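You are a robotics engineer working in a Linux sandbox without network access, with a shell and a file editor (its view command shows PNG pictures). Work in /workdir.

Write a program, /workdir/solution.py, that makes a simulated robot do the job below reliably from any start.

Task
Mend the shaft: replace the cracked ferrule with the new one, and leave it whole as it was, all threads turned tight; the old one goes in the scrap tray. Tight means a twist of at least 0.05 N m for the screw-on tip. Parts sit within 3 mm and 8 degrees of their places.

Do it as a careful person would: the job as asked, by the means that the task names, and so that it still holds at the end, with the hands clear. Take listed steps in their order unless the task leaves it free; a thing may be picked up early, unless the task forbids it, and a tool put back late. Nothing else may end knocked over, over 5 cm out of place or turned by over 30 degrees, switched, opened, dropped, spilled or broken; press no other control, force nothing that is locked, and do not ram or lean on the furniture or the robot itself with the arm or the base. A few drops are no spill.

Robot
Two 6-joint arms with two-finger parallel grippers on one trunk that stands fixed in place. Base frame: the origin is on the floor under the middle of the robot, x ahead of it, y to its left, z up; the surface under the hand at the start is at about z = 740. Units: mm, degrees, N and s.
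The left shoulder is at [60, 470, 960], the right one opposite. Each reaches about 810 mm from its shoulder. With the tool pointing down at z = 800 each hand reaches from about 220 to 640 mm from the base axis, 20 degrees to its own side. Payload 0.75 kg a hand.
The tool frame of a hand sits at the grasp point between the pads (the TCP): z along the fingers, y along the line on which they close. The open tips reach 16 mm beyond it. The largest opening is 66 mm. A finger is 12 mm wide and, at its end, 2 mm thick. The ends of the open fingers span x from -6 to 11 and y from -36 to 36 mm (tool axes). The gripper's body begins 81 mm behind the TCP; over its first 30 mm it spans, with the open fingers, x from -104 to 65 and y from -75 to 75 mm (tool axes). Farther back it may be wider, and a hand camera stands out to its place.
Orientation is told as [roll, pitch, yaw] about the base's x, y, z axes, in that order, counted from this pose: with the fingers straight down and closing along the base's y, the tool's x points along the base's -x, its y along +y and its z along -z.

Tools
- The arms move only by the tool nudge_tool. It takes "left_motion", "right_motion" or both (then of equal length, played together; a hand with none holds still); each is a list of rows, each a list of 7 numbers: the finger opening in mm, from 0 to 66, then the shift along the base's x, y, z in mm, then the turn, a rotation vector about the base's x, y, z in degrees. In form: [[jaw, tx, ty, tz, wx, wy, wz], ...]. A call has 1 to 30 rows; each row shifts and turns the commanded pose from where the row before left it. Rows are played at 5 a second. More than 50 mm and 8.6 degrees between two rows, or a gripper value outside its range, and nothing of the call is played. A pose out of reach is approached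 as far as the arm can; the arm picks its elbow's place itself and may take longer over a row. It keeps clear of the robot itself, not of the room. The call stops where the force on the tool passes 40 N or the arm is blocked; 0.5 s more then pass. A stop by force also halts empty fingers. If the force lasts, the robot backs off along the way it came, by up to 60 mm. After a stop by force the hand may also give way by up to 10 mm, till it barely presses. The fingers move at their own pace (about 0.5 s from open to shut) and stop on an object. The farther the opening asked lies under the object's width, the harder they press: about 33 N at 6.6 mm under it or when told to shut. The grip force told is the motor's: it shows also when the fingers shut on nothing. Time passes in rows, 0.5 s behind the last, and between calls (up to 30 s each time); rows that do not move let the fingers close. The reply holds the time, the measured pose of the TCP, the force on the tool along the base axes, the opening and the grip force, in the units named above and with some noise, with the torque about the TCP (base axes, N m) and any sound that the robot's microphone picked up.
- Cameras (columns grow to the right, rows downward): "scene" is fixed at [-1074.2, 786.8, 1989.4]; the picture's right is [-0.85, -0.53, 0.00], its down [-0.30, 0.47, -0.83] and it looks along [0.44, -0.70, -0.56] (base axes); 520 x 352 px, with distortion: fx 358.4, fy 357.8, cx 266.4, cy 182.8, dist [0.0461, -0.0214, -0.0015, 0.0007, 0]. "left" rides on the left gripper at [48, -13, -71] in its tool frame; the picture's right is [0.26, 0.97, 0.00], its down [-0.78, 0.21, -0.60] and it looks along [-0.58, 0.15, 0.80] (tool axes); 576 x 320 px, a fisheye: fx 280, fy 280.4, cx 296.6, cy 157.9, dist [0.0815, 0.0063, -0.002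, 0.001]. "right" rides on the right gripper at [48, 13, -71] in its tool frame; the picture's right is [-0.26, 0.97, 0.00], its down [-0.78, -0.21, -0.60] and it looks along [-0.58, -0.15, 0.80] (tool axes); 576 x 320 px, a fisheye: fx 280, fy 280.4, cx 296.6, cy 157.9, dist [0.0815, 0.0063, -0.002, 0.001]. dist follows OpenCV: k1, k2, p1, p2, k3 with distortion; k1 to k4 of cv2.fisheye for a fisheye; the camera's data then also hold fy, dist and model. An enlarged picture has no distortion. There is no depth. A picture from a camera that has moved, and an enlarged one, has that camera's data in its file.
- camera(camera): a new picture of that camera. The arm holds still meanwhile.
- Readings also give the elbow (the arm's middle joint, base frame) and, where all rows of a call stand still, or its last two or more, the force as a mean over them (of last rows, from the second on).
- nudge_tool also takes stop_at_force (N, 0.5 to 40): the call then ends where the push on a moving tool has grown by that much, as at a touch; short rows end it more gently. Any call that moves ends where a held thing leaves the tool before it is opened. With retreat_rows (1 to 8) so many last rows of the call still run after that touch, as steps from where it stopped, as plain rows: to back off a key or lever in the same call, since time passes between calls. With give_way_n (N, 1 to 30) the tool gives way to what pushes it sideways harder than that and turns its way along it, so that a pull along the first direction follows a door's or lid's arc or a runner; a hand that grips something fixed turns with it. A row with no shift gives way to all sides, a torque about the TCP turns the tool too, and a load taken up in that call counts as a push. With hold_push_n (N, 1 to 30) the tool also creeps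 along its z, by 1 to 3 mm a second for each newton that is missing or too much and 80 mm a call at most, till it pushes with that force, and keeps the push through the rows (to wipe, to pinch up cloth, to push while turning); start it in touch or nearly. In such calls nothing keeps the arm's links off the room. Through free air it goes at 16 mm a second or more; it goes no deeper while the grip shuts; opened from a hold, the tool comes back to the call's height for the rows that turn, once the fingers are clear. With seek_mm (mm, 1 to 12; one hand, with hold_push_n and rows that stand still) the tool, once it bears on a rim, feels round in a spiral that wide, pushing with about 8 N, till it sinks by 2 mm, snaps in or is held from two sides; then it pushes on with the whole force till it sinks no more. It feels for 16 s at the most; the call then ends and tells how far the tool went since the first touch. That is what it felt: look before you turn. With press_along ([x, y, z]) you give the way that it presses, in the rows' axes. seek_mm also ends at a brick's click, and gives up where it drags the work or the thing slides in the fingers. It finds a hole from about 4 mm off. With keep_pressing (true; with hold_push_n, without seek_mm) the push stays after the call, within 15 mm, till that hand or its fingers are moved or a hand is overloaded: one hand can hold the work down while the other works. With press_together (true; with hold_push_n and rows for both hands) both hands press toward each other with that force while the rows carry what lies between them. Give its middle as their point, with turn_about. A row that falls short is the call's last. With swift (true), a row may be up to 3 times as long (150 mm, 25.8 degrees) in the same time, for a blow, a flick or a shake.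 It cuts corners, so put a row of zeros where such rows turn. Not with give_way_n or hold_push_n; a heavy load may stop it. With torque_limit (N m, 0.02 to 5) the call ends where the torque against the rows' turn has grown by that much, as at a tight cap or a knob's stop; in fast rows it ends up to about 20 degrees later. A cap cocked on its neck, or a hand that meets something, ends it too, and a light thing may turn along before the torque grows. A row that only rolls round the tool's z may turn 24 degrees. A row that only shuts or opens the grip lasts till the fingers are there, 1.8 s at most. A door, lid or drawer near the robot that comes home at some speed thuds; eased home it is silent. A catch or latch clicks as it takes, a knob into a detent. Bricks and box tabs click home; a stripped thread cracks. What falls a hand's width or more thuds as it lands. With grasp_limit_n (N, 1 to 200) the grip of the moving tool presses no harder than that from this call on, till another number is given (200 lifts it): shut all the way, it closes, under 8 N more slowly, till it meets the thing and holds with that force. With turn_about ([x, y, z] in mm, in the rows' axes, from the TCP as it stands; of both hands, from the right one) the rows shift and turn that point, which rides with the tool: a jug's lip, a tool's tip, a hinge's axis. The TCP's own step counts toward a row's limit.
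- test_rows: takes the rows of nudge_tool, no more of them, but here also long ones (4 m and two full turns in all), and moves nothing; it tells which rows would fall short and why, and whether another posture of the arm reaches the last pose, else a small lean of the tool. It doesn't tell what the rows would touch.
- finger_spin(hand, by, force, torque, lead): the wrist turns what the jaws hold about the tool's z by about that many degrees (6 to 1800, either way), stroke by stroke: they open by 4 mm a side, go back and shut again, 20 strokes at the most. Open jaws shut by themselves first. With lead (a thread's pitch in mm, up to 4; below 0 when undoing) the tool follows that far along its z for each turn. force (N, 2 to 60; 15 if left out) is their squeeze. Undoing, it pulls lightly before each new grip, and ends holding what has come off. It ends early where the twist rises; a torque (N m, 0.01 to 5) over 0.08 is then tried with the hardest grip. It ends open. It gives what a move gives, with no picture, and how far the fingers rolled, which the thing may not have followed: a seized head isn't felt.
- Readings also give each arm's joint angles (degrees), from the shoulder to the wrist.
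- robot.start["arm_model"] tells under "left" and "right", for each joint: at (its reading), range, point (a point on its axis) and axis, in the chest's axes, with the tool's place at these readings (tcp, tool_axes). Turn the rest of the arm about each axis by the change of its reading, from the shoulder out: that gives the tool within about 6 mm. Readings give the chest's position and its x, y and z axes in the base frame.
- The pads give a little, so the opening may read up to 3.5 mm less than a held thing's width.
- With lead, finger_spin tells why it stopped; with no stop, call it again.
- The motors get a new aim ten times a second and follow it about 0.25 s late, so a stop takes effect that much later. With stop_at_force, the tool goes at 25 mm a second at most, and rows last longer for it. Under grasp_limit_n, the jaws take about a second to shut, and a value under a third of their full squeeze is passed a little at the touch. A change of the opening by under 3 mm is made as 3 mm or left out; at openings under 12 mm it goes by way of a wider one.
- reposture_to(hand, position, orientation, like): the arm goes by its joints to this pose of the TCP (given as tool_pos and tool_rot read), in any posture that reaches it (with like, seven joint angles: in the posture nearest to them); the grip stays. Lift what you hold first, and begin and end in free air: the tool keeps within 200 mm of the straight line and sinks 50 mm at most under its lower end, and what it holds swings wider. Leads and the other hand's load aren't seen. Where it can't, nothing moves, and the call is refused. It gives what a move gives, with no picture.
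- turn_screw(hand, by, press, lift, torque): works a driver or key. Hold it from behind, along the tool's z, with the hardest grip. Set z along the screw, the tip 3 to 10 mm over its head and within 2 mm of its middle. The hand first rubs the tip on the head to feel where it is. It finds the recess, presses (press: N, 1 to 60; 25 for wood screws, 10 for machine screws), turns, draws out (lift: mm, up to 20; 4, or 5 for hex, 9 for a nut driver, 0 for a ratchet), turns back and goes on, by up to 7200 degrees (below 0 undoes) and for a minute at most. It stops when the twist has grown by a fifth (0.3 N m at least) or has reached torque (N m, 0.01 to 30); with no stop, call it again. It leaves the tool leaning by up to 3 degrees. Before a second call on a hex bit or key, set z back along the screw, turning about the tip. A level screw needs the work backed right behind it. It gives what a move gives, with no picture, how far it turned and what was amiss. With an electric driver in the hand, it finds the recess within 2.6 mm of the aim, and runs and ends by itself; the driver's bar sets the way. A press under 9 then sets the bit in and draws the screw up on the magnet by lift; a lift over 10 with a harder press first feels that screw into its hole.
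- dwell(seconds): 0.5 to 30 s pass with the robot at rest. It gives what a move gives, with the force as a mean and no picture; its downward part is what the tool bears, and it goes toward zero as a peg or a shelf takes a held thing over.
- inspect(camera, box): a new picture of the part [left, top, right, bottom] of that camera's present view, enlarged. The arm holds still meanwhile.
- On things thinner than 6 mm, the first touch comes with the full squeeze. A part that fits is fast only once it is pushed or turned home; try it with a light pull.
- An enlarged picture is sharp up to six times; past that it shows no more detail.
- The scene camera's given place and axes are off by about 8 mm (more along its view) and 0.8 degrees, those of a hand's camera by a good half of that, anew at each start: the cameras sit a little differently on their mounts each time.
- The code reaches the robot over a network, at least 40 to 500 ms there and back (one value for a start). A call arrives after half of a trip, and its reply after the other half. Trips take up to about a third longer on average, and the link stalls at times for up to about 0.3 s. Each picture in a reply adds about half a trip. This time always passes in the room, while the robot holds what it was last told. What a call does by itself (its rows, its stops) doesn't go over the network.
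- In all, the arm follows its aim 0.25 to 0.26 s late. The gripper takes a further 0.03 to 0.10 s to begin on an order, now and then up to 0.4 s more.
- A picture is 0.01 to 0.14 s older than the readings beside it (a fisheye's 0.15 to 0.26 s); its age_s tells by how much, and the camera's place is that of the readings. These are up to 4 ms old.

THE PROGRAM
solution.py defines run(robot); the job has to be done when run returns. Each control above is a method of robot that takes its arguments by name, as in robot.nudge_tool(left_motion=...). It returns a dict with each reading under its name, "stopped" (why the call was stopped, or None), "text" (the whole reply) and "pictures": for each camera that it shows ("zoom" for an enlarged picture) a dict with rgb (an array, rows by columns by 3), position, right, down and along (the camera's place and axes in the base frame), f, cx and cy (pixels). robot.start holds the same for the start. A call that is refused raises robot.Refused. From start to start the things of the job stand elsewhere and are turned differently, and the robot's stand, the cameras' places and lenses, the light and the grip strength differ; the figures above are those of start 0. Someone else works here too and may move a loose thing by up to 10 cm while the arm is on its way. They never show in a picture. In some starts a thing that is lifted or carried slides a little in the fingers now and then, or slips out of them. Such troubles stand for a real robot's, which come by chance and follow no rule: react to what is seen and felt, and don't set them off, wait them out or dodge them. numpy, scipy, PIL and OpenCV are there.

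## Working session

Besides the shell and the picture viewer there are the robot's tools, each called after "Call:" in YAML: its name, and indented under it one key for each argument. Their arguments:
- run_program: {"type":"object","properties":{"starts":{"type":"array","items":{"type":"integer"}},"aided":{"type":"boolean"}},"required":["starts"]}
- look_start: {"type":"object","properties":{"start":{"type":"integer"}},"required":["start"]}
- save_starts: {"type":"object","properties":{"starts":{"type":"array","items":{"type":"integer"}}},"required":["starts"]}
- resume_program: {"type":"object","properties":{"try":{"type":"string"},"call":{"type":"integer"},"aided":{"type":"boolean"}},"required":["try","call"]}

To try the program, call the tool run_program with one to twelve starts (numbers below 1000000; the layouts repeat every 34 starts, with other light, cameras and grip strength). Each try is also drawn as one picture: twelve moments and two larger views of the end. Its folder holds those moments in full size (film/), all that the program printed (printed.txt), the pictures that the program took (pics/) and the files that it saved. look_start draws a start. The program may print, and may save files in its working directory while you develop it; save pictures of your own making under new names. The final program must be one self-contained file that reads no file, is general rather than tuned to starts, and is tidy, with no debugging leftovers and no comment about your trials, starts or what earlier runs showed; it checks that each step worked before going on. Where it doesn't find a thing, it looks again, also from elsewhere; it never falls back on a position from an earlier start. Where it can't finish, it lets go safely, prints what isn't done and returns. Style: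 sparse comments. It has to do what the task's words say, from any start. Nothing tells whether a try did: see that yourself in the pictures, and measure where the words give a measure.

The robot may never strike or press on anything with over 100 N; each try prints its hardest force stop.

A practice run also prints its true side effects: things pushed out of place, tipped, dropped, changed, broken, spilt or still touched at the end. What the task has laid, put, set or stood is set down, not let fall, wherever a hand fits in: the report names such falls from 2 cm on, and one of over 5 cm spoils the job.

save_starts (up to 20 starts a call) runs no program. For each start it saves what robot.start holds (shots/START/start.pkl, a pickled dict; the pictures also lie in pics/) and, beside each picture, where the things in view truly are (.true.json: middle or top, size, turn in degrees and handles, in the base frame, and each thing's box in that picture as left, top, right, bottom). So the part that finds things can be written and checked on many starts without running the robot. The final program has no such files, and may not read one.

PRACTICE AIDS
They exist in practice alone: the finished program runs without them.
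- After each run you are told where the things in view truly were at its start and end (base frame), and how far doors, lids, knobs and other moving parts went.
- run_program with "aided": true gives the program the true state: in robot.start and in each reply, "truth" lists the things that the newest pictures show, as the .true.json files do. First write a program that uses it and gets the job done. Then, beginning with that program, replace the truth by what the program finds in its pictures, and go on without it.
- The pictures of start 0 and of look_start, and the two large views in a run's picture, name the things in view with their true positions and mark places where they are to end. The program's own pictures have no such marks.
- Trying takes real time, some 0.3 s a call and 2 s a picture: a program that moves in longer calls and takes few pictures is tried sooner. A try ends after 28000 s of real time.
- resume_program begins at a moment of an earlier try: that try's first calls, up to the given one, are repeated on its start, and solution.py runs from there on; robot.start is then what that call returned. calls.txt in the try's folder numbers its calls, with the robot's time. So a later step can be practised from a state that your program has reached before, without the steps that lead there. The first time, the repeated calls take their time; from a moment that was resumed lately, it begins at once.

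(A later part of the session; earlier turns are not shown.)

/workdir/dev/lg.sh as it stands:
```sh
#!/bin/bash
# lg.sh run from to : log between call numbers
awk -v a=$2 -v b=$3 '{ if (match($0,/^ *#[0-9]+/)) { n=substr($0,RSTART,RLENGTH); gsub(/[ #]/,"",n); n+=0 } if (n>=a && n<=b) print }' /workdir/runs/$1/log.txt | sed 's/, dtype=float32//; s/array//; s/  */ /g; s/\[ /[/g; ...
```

Call:
run_program:
  starts: [0,6,11,30,25,8]
  aided: true

```text
start 0: the program ran to its end; ended at 1314 s after 788 calls; force stops 0; side effects: none; picture: runs/026_start0/film.png
truly, at the start (base frame, mm): new ferrule middle [288.0, 162.0, 759.0], turned 49.0 degrees; brass collar middle [428.0, 5.0, 844.0], turned -90.0 degrees; screw-on tip middle [428.0, 5.0, 854.0], turned -90.0 degrees; cracked ferrule middle [428.0, 5.0, 830.0], turned -90.0 degrees; scrap top [363.0, -125.0, 744.0], turned -48.0 degrees; tip parts board middle [322.0, 110.0, 747.0], turned -99.0 degrees; scrap tray middle [363.0, -125.0, 752.0], turned -48.0 degrees; ferrule leaflet middle [628.0, 43.0, 873.0], turned -85.0 degrees; green tip tin middle [388.0, 400.0, 749.0], turned -90.0 degrees
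truly, at the end (base frame, mm): new ferrule middle [428.0, 5.0, 830.0], turned -41.0 degrees; brass collar middle [283.0, 0.0, 744.0], turned -105.0 degrees; screw-on tip middle [434.0, 110.0, 746.0], turned -135.0 degrees; cracked ferrule middle [362.0, -133.0, 754.0], turned -91.0 degrees; scrap top [363.0, -125.0, 744.0], turned -48.0 degrees; tip parts board middle [322.0, 110.0, 747.0], turned -99.0 degrees; scrap tray middle [363.0, -125.0, 752.0], turned -48.0 degrees; ferrule leaflet middle [628.0, 43.0, 873.0], turned -85.0 degrees; green tip tin middle [388.0, 400.0, 749.0], turned -90.0 degrees
truly, parts that move: card box right front ear turns from 90 (shut) to 0 (open) degrees: -0 at the start, -0 to -0 on the way, -0 at the end; card box right side turns from 90 (shut) to 0 (open) degrees: 0 at the start, 0 to 0 on the way, 0 at the end; card box right lid wing turns from 90 (shut) to 0 (open) degrees: 0 at the start, 0 to 0 on the way, 0 at the end; card box right back ear turns from 90 (shut) to 0 (open) degrees: 0 at the start, 0 to 0 on the way, 0 at the end; card box lid flap turns from 90 (shut) to 0 (open) degrees: 0 at the start, 0 to 0 on the way, 0 at the end; card box lid turns from 90 (shut) to 0 (open) degrees: -0 at the start, -0 to -0 on the way, -0 at the end; card box back wall turns from 90 (shut) to 0 (open) degrees: -0 at the start, -0 to -0 on the way, -0 at the end; card box left lid wing turns from 90 (shut) to 0 (open) degrees: 0 at the start, 0 to 0 on the way, 0 at the end
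#420 trouble: a place is out of the left arm's sight
#493 trouble: a place is out of the left arm's sight
#566 trouble: a place is out of the left arm's sight
#641 trouble: a place is out of the left arm's sight
#714 trouble: a place is out of the left arm's sight
#788 trouble: a place is out of the left arm's sight
            ~~~~~~~~~~~~^^^^^^^
  File "solution.py", line 1077, in view_of
    pose = arm.viewpoint(point, CRUISE, swing, 4)
  File "solution.py", line 712, in viewpoint
    raise Trouble("a place is out of the %s arm's sight" % self.side)
<run_path>.Trouble: a place is out of the left arm's sight

calls 788 sim 1314.4 cpu 89

start 6: the program ran to its end; ended at 655 s after 382 calls; force stops 0; side effects: none; picture: runs/026_start6/film.png
truly, at the start (base frame, mm): new ferrule middle [374.0, 100.0, 750.0], turned 44.0 degrees; screw-on tip middle [428.0, 105.0, 854.0], turned -90.0 degrees; cracked ferrule middle [428.0, 105.0, 830.0], turned -90.0 degrees; scrap top [343.0, -21.0, 744.0], turned -83.0 degrees; tip parts board middle [354.0, 242.0, 747.0], turned -90.0 degrees; scrap tray middle [343.0, -21.0, 752.0], turned -83.0 degrees; ferrule leaflet middle [687.0, 118.0, 873.0], turned -106.0 degrees; green tip tin middle [388.0, 500.0, 749.0], turned -90.0 degrees
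truly, at the end (base frame, mm): new ferrule middle [428.0, 105.0, 830.0], turned -4.0 degrees; brass collar middle [326.0, 120.0, 747.0], turned -54.0 degrees; screw-on tip middle [496.0, 191.0, 746.0], turned -29.0 degrees; cracked ferrule middle [346.0, -25.0, 754.0], turned -53.0 degrees; scrap top [343.0, -21.0, 744.0], turned -83.0 degrees; tip parts board middle [354.0, 242.0, 747.0], turned -90.0 degrees; scrap tray middle [343.0, -21.0, 752.0], turned -83.0 degrees; ferrule leaflet middle [687.0, 118.0, 873.0], turned -106.0 degrees; green tip tin middle [388.0, 500.0, 749.0], turned -90.0 degrees
truly, parts that move: card box right back ear turns from 90 (shut) to 0 (open) degrees: 0 at the start, 0 to 0 on the way, 0 at the end; card box right lid wing turns from 90 (shut) to 0 (open) degrees: 0 at the start, 0 to 0 on the way, 0 at the end
#160 trouble: the collar slipped out of the fingers
#274 trouble: the collar is no longer where it was
#289 trouble: the collar is no longer where it was
#304 trouble: the collar is no longer where it was
#336 trouble: the collar is no longer where it was
#368 trouble: the collar is no longer where it was
#382 trouble: the collar is no longer where it was
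lf.pick(part, tool)
    ~~~~~~~~~^^^^^^^^^^^^
  File "solution.py", line 1573, in g
    try: r=f(self,*a,**k)
           ~^^^^^^^^^^^^^
  File "solution.py", line 1215, in pick
    raise Trouble("the %s is no longer where it was" % part.name)
<run_path>.Trouble: the collar is no longer where it was

calls 382 sim 654.9 cpu 42

start 11: the program ran to its end; ended at 461 s after 274 calls; force stops 0; side effects: none; picture: runs/026_start11/film.png
truly, at the start (base frame, mm): new ferrule middle [397.0, 203.0, 746.0], turned 90.0 degrees; brass collar middle [378.0, -45.0, 844.0], turned -90.0 degrees; screw-on tip middle [378.0, -45.0, 854.0], turned -90.0 degrees; cracked ferrule middle [378.0, -45.0, 830.0], turned -90.0 degrees; scrap top [362.0, -182.0, 744.0], turned 112.0 degrees; scrap tray middle [362.0, -182.0, 752.0], turned 112.0 degrees; tip parts board middle [376.0, 113.0, 747.0], turned -90.0 degrees; green tip tin middle [338.0, 350.0, 749.0], turned -90.0 degrees; ferrule leaflet middle [629.0, -39.0, 873.0], turned -88.0 degrees
truly, at the end (base frame, mm): new ferrule middle [397.0, 203.0, 746.0], turned 90.0 degrees; brass collar middle [378.0, -45.0, 844.0], turned -90.0 degrees; screw-on tip middle [378.0, -45.0, 854.0], turned -90.0 degrees; cracked ferrule middle [378.0, -45.0, 830.0], turned -90.0 degrees; scrap top [362.0, -182.0, 744.0], turned 112.0 degrees; tip parts board middle [376.0, 113.0, 747.0], turned -90.0 degrees; green tip tin middle [338.0, 350.0, 749.0], turned -90.0 degrees; ferrule leaflet middle [629.0, -39.0, 873.0], turned -88.0 degrees; card box right front ear middle [261.0, 452.0, 741.0], turned to -0.0 degrees (shut 90.0, open 0.0); card box right side middle [351.0, 452.0, 741.0], turned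 to 0.0 degrees (shut 90.0, open 0.0); scrap tray middle [362.0, -182.0, 752.0], turned 112.0 degrees; card box front wall middle [263.0, 560.0, 741.0], turned to -0.0 degrees (shut 90.0, open 0.0); card box wall top middle [238.0, 560.0, 741.0], turned to -0.0 degrees (shut 90.0, open 0.0); card box inner wall middle [214.0, 560.0, 741.0], turned to 0.0 degrees (shut 90.0, open 0.0); card box middle [352.0, 560.0, 741.0], turned -90.0 degrees; card box right back ear middle [439.0, 452.0, 741.0], turned to 0.0 degrees (shut 90.0, open 0.0)
truly, parts that move: card box right side turns from 90 (shut) to 0 (open) degrees: 0 at the start, 0 to 0 on the way, 0 at the end; card box right front ear turns from 90 (shut) to 0 (open) degrees: -0 at the start, -0 to -0 on the way, -0 at the end; card box right back ear turns from 90 (shut) to 0 (open) degrees: 0 at the start, 0 to 0 on the way, 0 at the end; card box front wall turns from 90 (shut) to 0 (open) degrees: -0 at the start, -0 to -0 on the way, -0 at the end; card box wall top turns from 90 (shut) to 0 (open) degrees: -0 at the start, -0 to -0 on the way, -0 at the end; card box inner wall turns from 90 (shut) to 0 (open) degrees: 0 at the start, 0 to 0 on the way, 0 at the end; card box back wall turns from 90 (shut) to 0 (open) degrees: -0 at the start, -0 to -0 on the way, -0 at the end; card box right lid wing turns from 90 (shut) to 0 (open) degrees: 0 at the start, 0 to 0 on the way, 0 at the end
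#78 trouble: a place is out of the right arm's sight
#144 trouble: a place is out of the right arm's sight
#165 trouble: the right arm stopped: stopped in row 23 (right hand): the arm was blocked; the commanded pose is now the measured one
#187 trouble: the right arm stopped: stopped in row 23 (right hand): the arm was blocked; the commanded pose is now the measured one
#208 trouble: the right arm stopped: stopped in row 23 (right hand): the arm was blocked; the commanded pose is now the measured one
#274 trouble: a place is out of the right arm's sight
           ~~~~~~~~~~~~^^^^^^^
  File "solution.py", line 1077, in view_of
    pose = arm.viewpoint(point, CRUISE, swing, 4)
  File "solution.py", line 712, in viewpoint
    raise Trouble("a place is out of the %s arm's sight" % self.side)
<run_path>.Trouble: a place is out of the right arm's sight

calls 274 sim 461.2 cpu 43

start 30: the program ran to its end; ended at 1473 s after 811 calls; force stops 0; side effects: none; picture: runs/026_start30/film.png
truly, at the start (base frame, mm): new ferrule middle [320.0, 65.0, 747.0], turned -97.0 degrees; scrap top [360.0, -119.0, 744.0], turned 27.0 degrees; tip parts board middle [423.0, 134.0, 747.0], turned -101.0 degrees; scrap tray middle [360.0, -119.0, 752.0], turned 27.0 degrees; green tip tin middle [388.0, 350.0, 749.0], turned -90.0 degrees; card box right front ear middle [311.0, 452.0, 741.0], turned to -0.0 degrees (shut 90.0, open 0.0); ferrule leaflet middle [698.0, -35.0, 873.0], turned -104.0 degrees; card box right side middle [401.0, 452.0, 741.0], turned to 0.0 degrees (shut 90.0, open 0.0)
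truly, at the end (base frame, mm): new ferrule middle [428.0, -45.0, 830.0], turned -140.0 degrees; brass collar middle [474.0, -146.0, 744.0], turned -149.0 degrees; screw-on tip middle [318.0, -34.0, 746.0], turned 89.0 degrees; cracked ferrule middle [359.0, -120.0, 754.0], turned -15.0 degrees; scrap top [360.0, -119.0, 744.0], turned 27.0 degrees; tip parts board middle [423.0, 134.0, 747.0], turned -101.0 degrees; green tip tin middle [388.0, 350.0, 749.0], turned -90.0 degrees; scrap tray middle [360.0, -119.0, 752.0], turned 27.0 degrees; card box right front ear middle [311.0, 452.0, 741.0], turned to -0.0 degrees (shut 90.0, open 0.0); card box right side middle [401.0, 452.0, 741.0], turned to 0.0 degrees (shut 90.0, open 0.0); card box inner wall middle [264.0, 560.0, 741.0], turned to 0.0 degrees (shut 90.0, open 0.0); card box wall top middle [288.0, 560.0, 741.0], turned to -0.0 degrees (shut 90.0, open 0.0); card box front wall middle [313.0, 560.0, 741.0], turned to -0.0 degrees (shut 90.0, open 0.0); card box middle [402.0, 560.0, 741.0], turned -90.0 degrees; ferrule leaflet middle [698.0, -35.0, 873.0], turned -104.0 degrees; card box right back ear middle [489.0, 452.0, 741.0], turned to 0.0 degrees (shut 90.0, open 0.0)
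truly, parts that move: card box right front ear turns from 90 (shut) to 0 (open) degrees: -0 at the start, -0 to -0 on the way, -0 at the end; card box right side turns from 90 (shut) to 0 (open) degrees: 0 at the start, 0 to 0 on the way, 0 at the end; card box right back ear turns from 90 (shut) to 0 (open) degrees: 0 at the start, 0 to 0 on the way, 0 at the end; card box wall top turns from 90 (shut) to 0 (open) degrees: -0 at the start, -0 to -0 on the way, -0 at the end; card box inner wall turns from 90 (shut) to 0 (open) degrees: 0 at the start, 0 to 0 on the way, 0 at the end; card box front wall turns from 90 (shut) to 0 (open) degrees: -0 at the start, -0 to -0 on the way, -0 at the end; card box left front ear turns from 90 (shut) to 0 (open) degrees: -0 at the start, -0 to -0 on the way, -0 at the end; card box back wall turns from 90 (shut) to 0 (open) degrees: -0 at the start, -0 to -0 on the way, -0 at the end
#402 trouble: a place is out of the right arm's sight
#484 trouble: a place is out of the right arm's sight
#565 trouble: a place is out of the right arm's sight
#645 trouble: a place is out of the right arm's sight
#730 trouble: a place is out of the right arm's sight
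#811 trouble: a place is out of the right arm's sight
           ~~~~~~~~~~~~^^^^^^^
  File "solution.py", line 1077, in view_of
    pose = arm.viewpoint(point, CRUISE, swing, 4)
  File "solution.py", line 712, in viewpoint
    raise Trouble("a place is out of the %s arm's sight" % self.side)
<run_path>.Trouble: a place is out of the right arm's sight

calls 811 sim 1472.7 cpu 88

start 25: the program ran to its end; ended at 999 s after 648 calls; force stops 0; side effects: none; picture: runs/026_start25/film.png
truly, at the start (base frame, mm): new ferrule middle [471.0, -124.0, 750.0], turned -74.0 degrees; brass collar middle [428.0, -145.0, 844.0], turned -90.0 degrees; screw-on tip middle [428.0, -145.0, 854.0], turned -90.0 degrees; cracked ferrule middle [428.0, -145.0, 830.0], turned -90.0 degrees; scrap top [323.0, -208.0, 744.0], turned -102.0 degrees; tip parts board middle [399.0, 28.0, 747.0], turned -112.0 degrees; scrap tray middle [323.0, -208.0, 752.0], turned -102.0 degrees; green tip tin middle [388.0, 250.0, 749.0], turned -90.0 degrees; ferrule leaflet middle [604.0, -155.0, 873.0], turned -90.0 degrees; card box right front ear middle [311.0, 352.0, 741.0], turned to -0.0 degrees (shut 90.0, open 0.0)
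truly, at the end (base frame, mm): new ferrule middle [428.0, -145.0, 830.0], turned 162.0 degrees; brass collar middle [429.0, -145.0, 844.0], turned -79.0 degrees; screw-on tip middle [428.0, -145.0, 854.0], turned 118.0 degrees; cracked ferrule middle [323.0, -212.0, 754.0], turned 30.0 degrees; scrap top [323.0, -208.0, 744.0], turned -102.0 degrees; ferrule leaflet middle [604.0, -155.0, 873.0], turned -90.0 degrees; scrap tray middle [323.0, -208.0, 752.0], turned -102.0 degrees; tip parts board middle [399.0, 28.0, 747.0], turned -112.0 degrees; card box wall top middle [288.0, 460.0, 741.0], turned to -0.0 degrees (shut 90.0, open 0.0); card box inner wall middle [264.0, 460.0, 741.0], turned to 0.0 degrees (shut 90.0, open 0.0); card box front wall middle [313.0, 460.0, 741.0], turned to -0.0 degrees (shut 90.0, open 0.0); card box right front ear middle [311.0, 352.0, 741.0], turned to -0.0 degrees (shut 90.0, open 0.0); card box middle [401.0, 460.0, 741.0], turned -90.0 degrees; card box right side middle [401.0, 352.0, 741.0], turned to 0.0 degrees (shut 90.0, open 0.0); card box left front ear middle [311.0, 568.0, 741.0], turned to -0.0 degrees (shut 90.0, open 0.0); green tip tin middle [388.0, 250.0, 749.0], turned -90.0 degrees
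truly, parts that move: card box right front ear turns from 90 (shut) to 0 (open) degrees: -0 at the start, -0 to -0 on the way, -0 at the end; card box right side turns from 90 (shut) to 0 (open) degrees: 0 at the start, 0 to 0 on the way, 0 at the end; card box right back ear turns from 90 (shut) to 0 (open) degrees: 0 at the start, 0 to 0 on the way, 0 at the end; card box front wall turns from 90 (shut) to 0 (open) degrees: -0 at the start, -0 to -0 on the way, -0 at the end; card box wall top turns from 90 (shut) to 0 (open) degrees: -0 at the start, -0 to -0 on the way, -0 at the end; card box inner wall turns from 90 (shut) to 0 (open) degrees: 0 at the start, 0 to 0 on the way, 0 at the end; card box left front ear turns from 90 (shut) to 0 (open) degrees: -0 at the start, -0 to -0 on the way, -0 at the end; card box left side turns from 90 (shut) to 0 (open) degrees: 0 at the start, 0 to 0 on the way, 0 at the end
#392 trouble: the right arm stopped: stopped in row 4 (right hand): the held thing left the tool; the commanded pose is now the measured one
#449 trouble: the right arm stopped: stopped in row 4 (right hand): the held thing left the tool; the commanded pose is now the measured one
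JOB DONE at 599
[('open', 0.008), (11.8, '', 0.019), (0.28, 118.0), (33.0, '', 0.03), (0.29, 118.0)]
calls 648 sim 998.7 cpu 28

start 8: the program ran to its end; ended at 792 s after 425 calls; force stops 0; side effects: none; picture: runs/026_start8/film.png
truly, at the start (base frame, mm): new ferrule middle [429.0, 61.0, 759.0], turned -36.0 degrees; screw-on tip middle [428.0, -145.0, 854.0], turned -90.0 degrees; cracked ferrule middle [428.0, -145.0, 830.0], turned -90.0 degrees; scrap top [312.0, -167.0, 744.0], turned -110.0 degrees; tip parts board middle [378.0, 17.0, 747.0], turned -83.0 degrees; scrap tray middle [312.0, -167.0, 752.0], turned -110.0 degrees; green tip tin middle [388.0, 250.0, 749.0], turned -90.0 degrees; ferrule leaflet middle [615.0, -63.0, 873.0], turned -82.0 degrees; card box right front ear middle [311.0, 352.0, 741.0], turned to -0.0 degrees (shut 90.0, open 0.0)
truly, at the end (base frame, mm): new ferrule middle [428.0, -145.0, 830.0], turned 24.0 degrees; brass collar middle [452.0, -300.0, 744.0], turned -15.0 degrees; screw-on tip middle [422.0, -255.0, 746.0], turned -1.0 degrees; cracked ferrule middle [313.0, -171.0, 754.0], turned 15.0 degrees; scrap top [312.0, -167.0, 744.0], turned -110.0 degrees; tip parts board middle [378.0, 17.0, 747.0], turned -83.0 degrees; green tip tin middle [388.0, 250.0, 749.0], turned -90.0 degrees; scrap tray middle [312.0, -167.0, 752.0], turned -110.0 degrees; card box wall top middle [288.0, 460.0, 741.0], turned to -0.0 degrees (shut 90.0, open 0.0); card box inner wall middle [264.0, 460.0, 741.0], turned to 0.0 degrees (shut 90.0, open 0.0); card box front wall middle [313.0, 460.0, 741.0], turned to -0.0 degrees (shut 90.0, open 0.0); ferrule leaflet middle [615.0, -63.0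, 873.0], turned -82.0 degrees; card box right front ear middle [311.0, 352.0, 741.0], turned to -0.0 degrees (shut 90.0, open 0.0); card box middle [401.0, 460.0, 741.0], turned -90.0 degrees; card box right side middle [401.0, 352.0, 741.0], turned to 0.0 degrees (shut 90.0, open 0.0); card box left front ear middle [311.0, 568.0, 741.0], turned to -0.0 degrees (shut 90.0, open 0.0)
truly, parts that move: card box right front ear turns from 90 (shut) to 0 (open) degrees: -0 at the start, -0 to -0 on the way, -0 at the end; card box right side turns from 90 (shut) to 0 (open) degrees: 0 at the start, 0 to 0 on the way, 0 at the end; card box right back ear turns from 90 (shut) to 0 (open) degrees: 0 at the start, 0 to 0 on the way, 0 at the end; card box front wall turns from 90 (shut) to 0 (open) degrees: -0 at the start, -0 to -0 on the way, -0 at the end; card box wall top turns from 90 (shut) to 0 (open) degrees: -0 at the start, -0 to -0 on the way, -0 at the end; card box inner wall turns from 90 (shut) to 0 (open) degrees: 0 at the start, 0 to 0 on the way, 0 at the end; card box right lid wing turns from 90 (shut) to 0 (open) degrees: 0 at the start, 0 to 0 on the way, 0 at the end; card box left front ear turns from 90 (shut) to 0 (open) degrees: -0 at the start, -0 to -0 on the way, -0 at the end
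#252 trouble: a place is out of the right arm's sight
#286 trouble: a place is out of the right arm's sight
#320 trouble: a place is out of the right arm's sight
#355 trouble: a place is out of the right arm's sight
#390 trouble: a place is out of the right arm's sight
#425 trouble: a place is out of the right arm's sight
           ~~~~~~~~~~~~^^^^^^^
  File "solution.py", line 1077, in view_of
    pose = arm.viewpoint(point, CRUISE, swing, 4)
  File "solution.py", line 712, in viewpoint
    raise Trouble("a place is out of the %s arm's sight" % self.side)
<run_path>.Trouble: a place is out of the right arm's sight

calls 425 sim 791.6 cpu 43
```

```bash
cd /workdir; cat > dev/sk.sh <<'E'
#!/bin/bash
# sk.sh run from to : skeleton of the log
/workdir/dev/lg.sh $1 ${2:-0} ${3:-9999} | grep -v '^ *#' | grep -v 'BLOCK\|swing_back\|< is_bare\|> is_bare\|< survey\|> survey\|< map_bench\|> map_bench'
E
chmod +x dev/sk.sh; dev/sk.sh 026_start0 0 425 | grep -v LIFT
```

```text
> find_shaft
 > learn
 MOUNT True [50.41 -11.83 -69.7 -31.42 -23.9 72.]
STANCE (18, np.float64(-112.05078982270578), np.float64(7.949210177294219)) [426.75 -0.17 740.] -0.3 [-0.05 0.01 0.16 -0.54 0.71 -0.1 0.29 -7.72 0.12]
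> locate new ferrule
 MAP tray (([360.5, -135.]), 'ERR [-0.56 -5.17 -12.] tilt 0 yaw -48.0', -45) [528.92 25.62]
 > search new ferrule ..
 > examine new ferrule [686. 385.5 754.]
 FIND #33 new ferrule 0.4 [697.68 384.61 761.16] tilt 90.0 hue [-0.03 -0.05 -0.6] crack 0.00 ERR [410.11 227.05 2.16] tilt 0 yaw 49.0
 < examine False
 > examine new ferrule [288.5 157.5 754.]
 FIND #35 new ferrule 0.93 [285.32 155.91 758.79] tilt 0.0 hue [0.18 0.12 0.33] crack 0.00 ERR [-2.26 -1.65 -0.21] tilt 0 yaw 49.0
 < examine True
 < search True
> take_off tip
 > unscrew
 > reach_on_shaft tip -112.05 18
 > comes_free
 < comes_free False
 > comes_free
 < comes_free True
 > draw_off tip
 HOLD [3.57 0. 14.25] 17.07
 HELD #146 0.56 [4.01 0.05 13.26] 17.58 tilt 2.33 ERR [-0.21 -0.56 0.73] tilt 2 yaw -82.0
 > put_away
 MAP tray (([362., -135.]), 'ERR [0.94 -5.17 -12.] tilt 0 yaw -48.0', -45) [529.14 25.49]
 MAP tray (([362., -135.]), 'ERR [0.94 -5.17 -12.] tilt 0 yaw -48.0', -45) [529.02 25.55]
 > set_down [429.34 106.6 759.85] [429.5 106.5 740.]
 HELD #180 0.54 [3.91 0.05 13.19] 17.84 tilt 0.02 ERR [-2.04 1.31 0.88] tilt 1 yaw -135.0
 > lower [429.34 106.6 759.79] 1.5 6
 < lower 0.94
> take_off collar
 > reach_on_shaft collar -45.0 15.0
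 > draw_off collar
 HOLD [3.27 0. 15.2] 14.76
 HELD #201 0.64 [3.29 0.05 14.49] 13.91 tilt 0.73 ERR [-0.61 0.1 -0.03] tilt 0 yaw -90.0
 > put_away
 MAP tray (([362., -135.]), 'ERR [0.94 -5.17 -12.] tilt 0 yaw -48.0', -45) [529.09 26.24]
 MAP tray (([362., -135.]), 'ERR [0.94 -5.17 -12.] tilt 0 yaw -48.0', -45) [529.29 26.52]
 > set_down [279.31 -2.77 758.86] [279.5 -3. 740.]
 HELD #235 0.72 [3.12 0.07 14.58] 13.71 tilt 0.36 ERR [-0.36 -1.44 -0.02] tilt 1 yaw -105.0
 > lower [279.31 -2.77 758.92] 1.5 6
 < lower 0.37
> take_off cracked ferrule
 > reach_on_shaft cracked ferrule -45.0 30.0
 > draw_off cracked ferrule
 HOLD [5.95 0. 15.64] 30.21
 HELD #259 0.71 [6.44 0.08 15.47] 30.95 tilt 0.69 ERR [-0.1 1.36 -0.38] tilt 0 yaw -91.0
 > put_away
 MAP tray (([362., -135.]), 'ERR [0.94 -5.17 -12.] tilt 0 yaw -48.0', -45) [528.32 25.42]
 MAP tray (([360.5, -135.]), 'ERR [-0.56 -5.17 -12.] tilt 0 yaw -48.0', -45) [527.98 26.14]
 > set_down [358.72 -133.33 770.58] [360.5 -135. 744.]
 HELD #293 0.66 [6.49 0.01 15.23] 29.79 tilt 1.27 ERR [0.78 0.64 -0.15] tilt 1 yaw -91.0
 > lower [358.72 -133.33 770.53] 1.5 6
 < lower 0.05
> scrap cracked ferrule
 MAP tray (([360.5, -133.5]), 'ERR [-0.56 -3.67 -12.] tilt 0 yaw -48.0', -45) [527.9 26.33]
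 > locate cracked ferrule
 > examine cracked ferrule [360.9 -137.33 754.14]
 FIND #318 cracked ferrule 0.91 [360.3 -137.23 754.78] tilt 0.0 hue [0.19 0.08 0.13] crack 1.00 ERR [0.28 0.6 0.78] tilt 0 yaw -91.0
 < examine True
> fit new ferrule
 > fetch new ferrule [426.75 -0.17 820.] ..
 > locate new ferrule
 > examine new ferrule [285.32 155.91 758.79]
 FIND #320 new ferrule 0.93 [285.06 156.13 759.01] tilt 0.0 hue [0.18 0.11 0.33] crack 0.00 ERR [-2.52 -1.43 0.01] tilt 0 yaw 49.0
 < examine True
 > pick new ferrule [285.02 156.1 773.7]
 FIND #323 new ferrule 0.85 [286.2 156.54 759.08] tilt 0.0 hue [0.18 0.1 0.32] crack 0.00 ERR [-1.38 -1.02 0.08] tilt 0 yaw 49.0
 FIND #325 new ferrule 0.85 [286.1 156.21 759.24] tilt 0.0 hue [0.18 0.09 0.19] crack 0.00 ERR [-1.48 -1.35 0.24] tilt 0 yaw 49.0
 HOLD [3.29 0. 14.81] 14.86
 HELD #332 0.67 [3.49 -0.07 13.98] 14.82 tilt 0.29 ERR [-0.76 -1.31 0.39] tilt 1 yaw 48.0
 > put_on new ferrule
 HELD #335 0.74 [3.47 -0.14 14.09] 14.93 tilt 0.32 ERR [-0.15 0.7 0.24] tilt 0 yaw -41.0
 > lower [426.65 0.12 878.51] 1.5 5.5
 > lower [426.65 0.12 844.51] 1.5 2
 < lower 7.43
 > check_shaft new ferrule
 < check_shaft 0.01
> fit collar
 > fetch collar [426.75 -0.17 840.] ..
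 > locate collar
 > examine collar [281.34 -5.19 744.36]
 FIND #356 collar 0.75 [282.17 -6.43 741.1] tilt 0.0 hue [0.24 -0.11 0.37] crack 0.00 ERR [0.45 -2.02 -2.9] tilt 0 yaw -105.0
 < examine False
 MAP tray (([360.5, -133.5]), 'ERR [-0.56 -3.67 -12.] tilt 0 yaw -48.0', -45) [528.02 26.27]
 > search collar ..
 > examine collar [278. -6. 748.]
 FIND #374 collar 0.73 [281.64 -6.43 740.81] tilt 0.0 hue [0.24 -0.11 0.39] crack 0.00 ERR [-0.08 -2.02 -3.19] tilt 0 yaw -105.0
 < examine False
 > examine collar [365. 28.5 748.]
 FIND #376 collar 0.34 [369.2 32.13 745.36] tilt 90.0 hue [0.29 -0.12 0.06] crack 0.00 ERR [87.47 36.54 1.36] tilt 0 yaw -105.0
 < examine False
 > examine collar [386. 159. 748.]
 FIND #378 collar 0.34 [388.15 160.89 748.28] tilt 90.0 hue [0.28 -0.12 0.09] crack 0.00 ERR [106.43 165.3 4.28] tilt 0 yaw -105.0
 < examine False
 > examine collar [270.5 181.5 748.]
 FIND #380 collar 0.4 [272.07 175.17 743.55] tilt 90.0 hue [0.27 -0.09 0.07] crack 0.13 ERR [-9.65 179.58 -0.45] tilt 0 yaw -105.0
 < examine False
 > examine collar [251. 51. 748.]
 FIND #382 collar 0.39 [260. 64.56 743.89] tilt 90.0 hue [0.2 0.01 0.32] crack 0.00 ERR [-21.72 68.97 -0.11] tilt 0 yaw -105.0
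 < examine False
 > examine collar [285.5 474. 748.]
 FIND #384 collar 0.49 [302.24 479.94 755.09] tilt 90.0 hue [0.3 -0.1 0.04] crack 0.00 ERR [20.52 484.35 11.09] tilt 0 yaw -105.0
 < examine False
 > examine collar [360.5 -139.5 748.]
 FIND #386 collar 0.58 [360.02 -137.59 760.29] tilt 0.0 hue [0.19 0.08 0.23] crack 1.00 ERR [78.3 -133.18 16.29] tilt 0 yaw -105.0
 < examine False
 > examine collar [432.5 105. 748.]
 FIND #388 collar 0.56 [431.32 105.01 749.55] tilt 0.0 hue [-0.21 0.39 -0.26] crack 0.00 ERR [149.6 109.42 5.55] tilt 0 yaw -105.0
 < examine False
 < search False
 MAP tray (([360.5, -135.]), 'ERR [-0.56 -5.17 -12.] tilt 0 yaw -48.0', -45) [528.25 26.23]
 > search collar ..
 > examine collar [366.5 28.5 748.]
 FIND #420 collar 0.29 [367.01 31.37 747.16] tilt 90.0 hue [0.29 -0.12 0.01] crack 0.00 ERR [85.28 35.78 3.16] tilt 0 yaw -105.0
 < examine False
 > examine collar [249.5 513. 748.]
 TROUBLE a place is out of the left arm's sight
> recover collar
 > check_shaft collar
```

```bash
cd /workdir; for s in 6 30 8; do echo "== $s"; grep -h "FIND.*collar\|LIFT.*collar\|is_bare [TF]" runs/026_start$s/log.txt | sed 's/  */ /g' | cut -c1-150 | awk '!/collar 0\.[0-5]/' | head -24; done
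```

```text
== 6
 < is_bare True
 LIFT #119 collar -0.34 sup 0.73 hue [ 0.32 -0.33 -0.39] crack 0.00 ERR [ 0. 0. -0.34] tilt 0 yaw -90.0
 < is_bare False
 < is_bare False
 < is_bare False
 LIFT #166 collar None sup 0.28 hue [-0.01 -0.01 -0.02] crack 0.67 ERR [101.04 -20.5 97. ] tilt 90 yaw -54.0
 LIFT #169 collar None sup 0.29 hue [ 0. -0. -0.03] crack 0.73 ERR [101.04 -20.5 97. ] tilt 90 yaw -54.0
 FIND #188 collar 0.71 [327.8 140.73 748.7 ] tilt 90.0 hue [ 0.3 -0.25 -0.26] crack 0.00 ERR [0.2 1.57 1.7 ] tilt 90 yaw -54.0
 < is_bare True
 FIND #271 collar 0.71 [327.84 140.98 748.43] tilt 90.0 hue [ 0.29 -0.26 -0.19] crack 0.00 ERR [0.25 1.83 1.43] tilt 90 yaw -54.0
 LIFT #280 collar None sup 0.29 hue [-0. -0.02 -0.17] crack 0.73 ERR [101.04 -20.5 97. ] tilt 90 yaw -54.0
 LIFT #283 collar None sup 0.32 hue [-0.01 -0.02 -0.08] crack 0.67 ERR [101.04 -20.5 97. ] tilt 90 yaw -54.0
 FIND #286 collar 0.66 [327.88 141.34 748.45] tilt 90.0 hue [ 0.29 -0.26 -0.35] crack 0.00 ERR [0.28 2.18 1.45] tilt 90 yaw -54.0
 LIFT #295 collar None sup 0.27 hue [ 0. -0.02 -0.06] crack 0.73 ERR [101.04 -20.5 97. ] tilt 90 yaw -54.0
 LIFT #298 collar None sup 0.29 hue [-0.01 -0.02 -0.11] crack 0.67 ERR [101.04 -20.5 97. ] tilt 90 yaw -54.0
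 FIND #301 collar 0.65 [328.01 141.02 745.83] tilt 90.0 hue [ 0.29 -0.26 -0.17] crack 0.00 ERR [ 0.41 1.86 -1.17] tilt 90 yaw -54.0
 LIFT #310 collar None sup 0.27 hue [-0.01 -0.02 -0.03] crack 0.73 ERR [101.04 -20.5 97. ] tilt 90 yaw -54.0
 LIFT #313 collar None sup 0.34 hue [-0.01 -0.02 -0.08] crack 0.67 ERR [101.04 -20.5 97. ] tilt 90 yaw -54.0
 FIND #315 collar 0.6 [328.5 140.75 745.95] tilt 90.0 hue [ 0.29 -0.25 -0.2 ] crack 0.00 ERR [ 0.9 1.59 -1.05] tilt 90 yaw -54.0
 FIND #333 collar 0.66 [328.38 141.55 747.53] tilt 90.0 hue [ 0.31 -0.24 -0.15] crack 0.00 ERR [0.79 2.4 0.53] tilt 90 yaw -54.0
 LIFT #342 collar None sup 0.28 hue [ 0. -0.01 -0.11] crack 0.73 ERR [101.04 -20.5 97. ] tilt 90 yaw -54.0
 LIFT #345 collar None sup 0.32 hue [-0. -0. -0.09] crack 0.67 ERR [101.04 -20.5 97. ] tilt 90 yaw -54.0
 FIND #365 collar 0.69 [326.77 142.77 751.76] tilt 90.0 hue [ 0.29 -0.26 -0.25] crack 0.00 ERR [-0.82 3.62 4.76] tilt 90 yaw -54.0
 LIFT #374 collar None sup 0.28 hue [-0.02 -0.02 -0.13] crack 0.73 ERR [101.04 -20.5 97. ] tilt 90 yaw -54.0
== 30
 < is_bare True
 LIFT #121 collar -0.38 sup 0.76 hue [ 0.28 -0.24 -0.06] crack 0.00 ERR [ 0. 0. -0.38] tilt 0 yaw -90.0
 < is_bare True
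 < is_bare False
 < is_bare False
 < is_bare False
 < is_bare False
 < is_bare False
 < is_bare False
 FIND #328 collar 0.82 [ 473.3 -149.85 741.97] tilt 0.0 hue [ 0.23 -0.14 0.22] crack 0.00 ERR [ 1.79 1.81 -2.03] tilt 0 yaw -149.0
 FIND #346 collar 0.8 [ 473.53 -150.1 742.15] tilt 0.0 hue [ 0.23 -0.15 0.19] crack 0.00 ERR [ 2.03 1.56 -1.85] tilt 0 yaw -149.0
 FIND #360 collar 0.61 [315.91 -39.48 748.67] tilt 0.0 hue [-0.22 0.39 -0.36] crack 0.00 ERR [-155.59 112.17 4.67] tilt 0 yaw -149.0
 FIND #392 collar 0.82 [ 473.06 -149.79 741.86] tilt 0.0 hue [ 0.23 -0.14 0.21] crack 0.00 ERR [ 1.56 1.87 -2.14] tilt 0 yaw -149.0
 LIFT #407 collar None sup 0.32 hue [-0.02 -0.02 -0.14] crack 0.67 ERR [-44.95 101.47 100. ] tilt 0 yaw -149.0
 LIFT #410 collar None sup 0.3 hue [ 0.25 -0.08 -0.03] crack 0.67 ERR [-44.95 101.47 100. ] tilt 0 yaw -149.0
 FIND #428 collar 0.8 [ 472.93 -149.84 742.23] tilt 0.0 hue [ 0.24 -0.15 0.25] crack 0.00 ERR [ 1.43 1.82 -1.77] tilt 0 yaw -149.0
 FIND #440 collar 0.6 [316.08 -38.88 748.16] tilt 0.0 hue [-0.21 0.39 -0.35] crack 0.00 ERR [-155.42 112.78 4.16] tilt 0 yaw -149.0
 FIND #474 collar 0.77 [ 472.89 -149.95 741.77] tilt 0.0 hue [ 0.23 -0.14 0.14] crack 0.00 ERR [ 1.39 1.7 -2.23] tilt 0 yaw -149.0
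 LIFT #489 collar None sup 0.27 hue [-0.03 -0.02 -0.16] crack 0.67 ERR [-44.95 101.47 100. ] tilt 0 yaw -149.0
 LIFT #492 collar None sup 0.28 hue [ 0.25 -0.08 -0.22] crack 0.67 ERR [-44.95 101.47 100. ] tilt 0 yaw -149.0
 FIND #510 collar 0.81 [ 472.86 -149.95 741.53] tilt 0.0 hue [ 0.23 -0.15 0.21] crack 0.00 ERR [ 1.36 1.7 -2.47] tilt 0 yaw -149.0
 FIND #556 collar 0.81 [ 472.44 -149.87 741.55] tilt 0.0 hue [ 0.23 -0.13 0.27] crack 0.00 ERR [ 0.94 1.79 -2.45] tilt 0 yaw -149.0
 LIFT #570 collar None sup 0.29 hue [-0.02 -0.02 -0.2 ] crack 0.67 ERR [-44.95 101.47 100. ] tilt 0 yaw -149.0
 LIFT #573 collar None sup 0.3 hue [ 0.26 -0.08 -0.1 ] crack 0.67 ERR [-44.95 101.47 100. ] tilt 0 yaw -149.0
== 8
 < is_bare True
 LIFT #119 collar -0.19 sup 0.84 hue [ 0.27 -0.24 -0.11] crack 0.00 ERR [ 0. 0. -0.19] tilt 0 yaw -90.0
 < is_bare True
 < is_bare True
 FIND #225 collar 0.82 [ 443.81 -307.86 740.13] tilt 0.0 hue [ 0.22 -0.16 0.23] crack 0.00 ERR [ 0.54 -0.8 -3.87] tilt 0 yaw -15.0
 FIND #243 collar 0.82 [ 443.96 -308.03 740.57] tilt 0.0 hue [ 0.23 -0.15 0.28] crack 0.00 ERR [ 0.69 -0.97 -3.43] tilt 0 yaw -15.0
 LIFT #257 collar None sup 0.27 hue [ 0.17 -0.01 -0.19] crack 0.73 ERR [-19.81 155.59 100. ] tilt 0 yaw -15.0
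 LIFT #260 collar None sup 0.27 hue [ 0.19 -0.03 -0.14] crack 0.67 ERR [-19.81 155.59 100. ] tilt 0 yaw -15.0
 FIND #278 collar 0.8 [ 443.34 -307.38 740.18] tilt 0.0 hue [ 0.23 -0.15 0.2 ] crack 0.00 ERR [ 0.06 -0.32 -3.82] tilt 0 yaw -15.0
 LIFT #291 collar None sup 0.25 hue [ 0.17 -0.01 -0.16] crack 0.73 ERR [-19.81 155.59 100. ] tilt 0 yaw -15.0
 LIFT #294 collar None sup 0.29 hue [ 0.18 -0.03 -0.08] crack 0.67 ERR [-19.81 155.59 100. ] tilt 0 yaw -15.0
 FIND #312 collar 0.8 [ 442.48 -307.02 740.14] tilt 0.0 hue [ 0.24 -0.14 0.25] crack 0.00 ERR [-0.8 0.04 -3.86] tilt 0 yaw -15.0
 LIFT #325 collar None sup 0.25 hue [ 0.18 0. -0.11] crack 0.73 ERR [-19.81 155.59 100. ] tilt 0 yaw -15.0
 LIFT #328 collar None sup 0.28 hue [ 0.2 -0.02 0.06] crack 0.67 ERR [-19.81 155.59 100. ] tilt 0 yaw -15.0
 FIND #347 collar 0.78 [ 442.47 -307.31 740.2 ] tilt 0.0 hue [ 0.23 -0.15 0.3 ] crack 0.00 ERR [-0.81 -0.25 -3.8 ] tilt 0 yaw -15.0
 LIFT #360 collar None sup 0.27 hue [ 0.17 -0.01 -0.17] crack 0.73 ERR [-19.81 155.59 100. ] tilt 0 yaw -15.0
 LIFT #363 collar None sup 0.3 hue [ 0.19 -0.02 0.01] crack 0.67 ERR [-19.81 155.59 100. ] tilt 0 yaw -15.0
 FIND #382 collar 0.8 [ 442.68 -307.28 740.43] tilt 0.0 hue [ 0.22 -0.16 0.18] crack 0.00 ERR [-0.6 -0.22 -3.57] tilt 0 yaw -15.0
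 LIFT #395 collar None sup 0.27 hue [ 0.16 -0.02 -0.26] crack 0.73 ERR [-19.81 155.59 100. ] tilt 0 yaw -15.0
 LIFT #398 collar None sup 0.29 hue [ 0.18 -0.03 0.02] crack 0.67 ERR [-19.81 155.59 100. ] tilt 0 yaw -15.0
 FIND #417 collar 0.81 [ 442.45 -307.43 740.36] tilt 0.0 hue [ 0.24 -0.14 0.25] crack 0.00 ERR [-0.82 -0.38 -3.64] tilt 0 yaw -15.0
```

```bash
cd /workdir; dev/lg.sh 026_start6 140 164; echo; dev/lg.sh 026_start25 380 393
```

```text
 #141 240s l [0.23 0.3 244.38] y-13 l-6.0 F [-4.32 3.72 -1.95] M [-0.02, -0.1, 0.02] g 12.0 16.9 
 < survey ..
 MAP tray (([336.5, -3.]), 'ERR [-0.43 -0.44 -12.] tilt 0 yaw -83.0', -90) [598.09 152.85]
 < map_bench ..
 #143 246s l [-106.12 14.89 155.27] y-45 l9.2 F [2.17 -2.86 -0.5] M [0.04, -0.01, 0.02] g 12.0 17.7 
 > is_bare [320. 136.5 740.] (-0.04, -0.03) 18
 < is_bare False
 > map_bench
 > survey [428.63 118.65 740.] 300 6
 #146 249s l [-140.94 -58.06 245.1] y-31 l-6.1 F [-2.09 3.67 -1.62] M [-0.05, -0.06, -0.02] g 12.0 17.3 
 #148 252s l [-69.61 -1.31 244.07] y11 l-5.9 F [2.67 -3.05 0.65] M [0.02, 0.02, 0.0] g 12.0 17.2 
 #150 255s l [0.11 0.86 243.23] y-43 l-5.9 F [-3.48 3.52 -1.37] M [0.02, 0.04, 0.01] g 12.0 17.1 
 #152 259s l [-139.92 -60.53 243.13] y-1 l-6.2 F [2.65 -4.55 0.89] M [0.03, -0.01, 0.01] g 12.0 17.0 
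 #154 262s l [-0.41 1.13 243.83] y17 l-5.8 F [-3.74 3.61 -1.73] M [-0.05, -0.03, -0.02] g 12.0 17.0 
 #156 264s l [0.8 0.75 243.43] y-13 l-6.0 F [-0.53 0.44 -0.26] M [0.0, 0.03, 0.05] g 12.0 17.1 
 < survey ..
 MAP tray (([336.5, -3.]), 'ERR [-0.43 -0.44 -12.] tilt 0 yaw -83.0', -90) [598.48 153.19]
 < map_bench ..
 #158 270s l [-106.84 14.33 156.17] y-45 l9.0 F [1.72 -2.62 -0.67] M [0.05, 0.06, 0.01] g 12.0 17.4 
 > is_bare [320. 136.5 740.] (-0.04, -0.03) 18
 < is_bare False
 > set_down [320.57 135.88 757.81] [320. 136.5 740.]
 #160 273s l [-105.32 14.07 33.44] y-45 l9.4 F [-0.2 -0.2 0.9] M [0.07, 0.05, 0.03] g 0.0 3.8 stopped in row 10 (left hand): the held thing left the tool; the commanded pose is now the measured one
 TROUBLE the collar slipped out of the fingers
> recover collar
 #161 274s l [-106.01 15.25 32.61] y-45 l9.2 F [0.01 -0.06 0.06] M [-0.09, -0.06, 0.0] g 23.0 0.1 
 #162 276s l [-103.48 10.62 161.77] y-45 l10.2 F [0. 0.1 -0.7] M [-0.06, -0.06, -0.01] g 23.0 0.1 
 #163 277s l [-103.26 10.39 161.69] y-45 l10.4 F [1.3 -2.8 0.3] M [0.07, 0.05, -0.02] g 23.0 0.0 
 > check_shaft collar
 #164 279s l [-6.05 23.6 153.38] y-44 l29.4 F [0.47 -0.39 1.16] M [0.07, 0.04, 0.0] g 50.0 0.0 

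 #380 640s r [-0.59 -0.22 112.25] y122 l-0.4 F [0.8 0.9 0.7] M [-0.07, 0.02, 0.16] g 12.2 26.7 
 #381 642s r [-0.57 -0.1 112.23] y121 l-0.4 F [0.56 0.39 0.24] M [-0.06, 0.06, 0.05] g 12.0 25.8 
 #382 643s r [-0.57 -0.1 112.23] y121 l-0.4 F [0.54 0.44 -0.13] M [-0.06, 0.05, 0.03] g 12.0 25.7 
 RESIST 2 0.044
 #383 644s r [-0.55 0.06 112.32] y82 l-0.3 F [0.5 -0.3 0.7] M [0.03, 0.11, 0.05] g 12.0 26.3 
 #384 646s r [-0.55 0.06 112.32] y81 l-0.3 F [1.29 1.26 0.43] M [0.0, 0.02, 0.03] g 12.0 26.0 
 #385 647s r [-0.55 0.06 112.32] y81 l-0.3 F [1.69 1.52 0.28] M [-0.01, -0.07, 0.01] g 12.0 25.9 
 RESIST 2 0.020
 #386 648s r [-1.31 -0.8 112.37] y42 l-0.3 F [-2.4 -3. -0.6] M [0.0, -0.1, 0.16] g 12.2 26.1 
 #387 649s r [-1.41 -0.8 112.37] y41 l-0.3 F [-2.37 -2.12 0.22] M [-0.07, -0.15, 0.01] g 12.0 25.7 
 #388 651s r [-1.44 -0.82 112.38] y41 l-0.4 F [-2.22 -2.81 -0.03] M [0.0, -0.06, 0.05] g 12.0 25.7 
 RESIST 2 0.032
 #389 652s r [-5.74 -0.59 112.44] y2 l-0.7 F [-3.9 -2.1 1.8] M [-0.05, 0.02, 0.02] g 10.8 21.8 
 #390 653s r [-5.87 -0.47 112.36] y2 l-0.7 F [-4.07 -2.35 1.74] M [-0.11, 0.1, 0.03] g 10.6 21.4 
 #391 654s r [-6.07 -0.48 112.36] y2 l-0.7 F [-5.02 -3.22 2.45] M [0.02, 0.05, 0.06] g 10.4 32.8 
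 RESIST 2 0.048
 #392 656s r [-10.4 2.43 111.94] y-30 l-0.4 F [-0.9 0. -0.2] M [-0.04, 0.03, 0.0] g 0.0 8.3 stopped in row 4 (right hand): the held thing left the tool; the commanded pose is now the measured one
 TROUBLE the right arm stopped: stopped in row 4 (right hand): the held thing left the tool; the commanded pose is now the measured one
> recover tip
 #393 657s r [-10.65 2.64 111.97] y-30 l-0.4 F [0.01 0.13 0.18] M [0.03, -0.03, 0.01] g 23.0 0.0 
```

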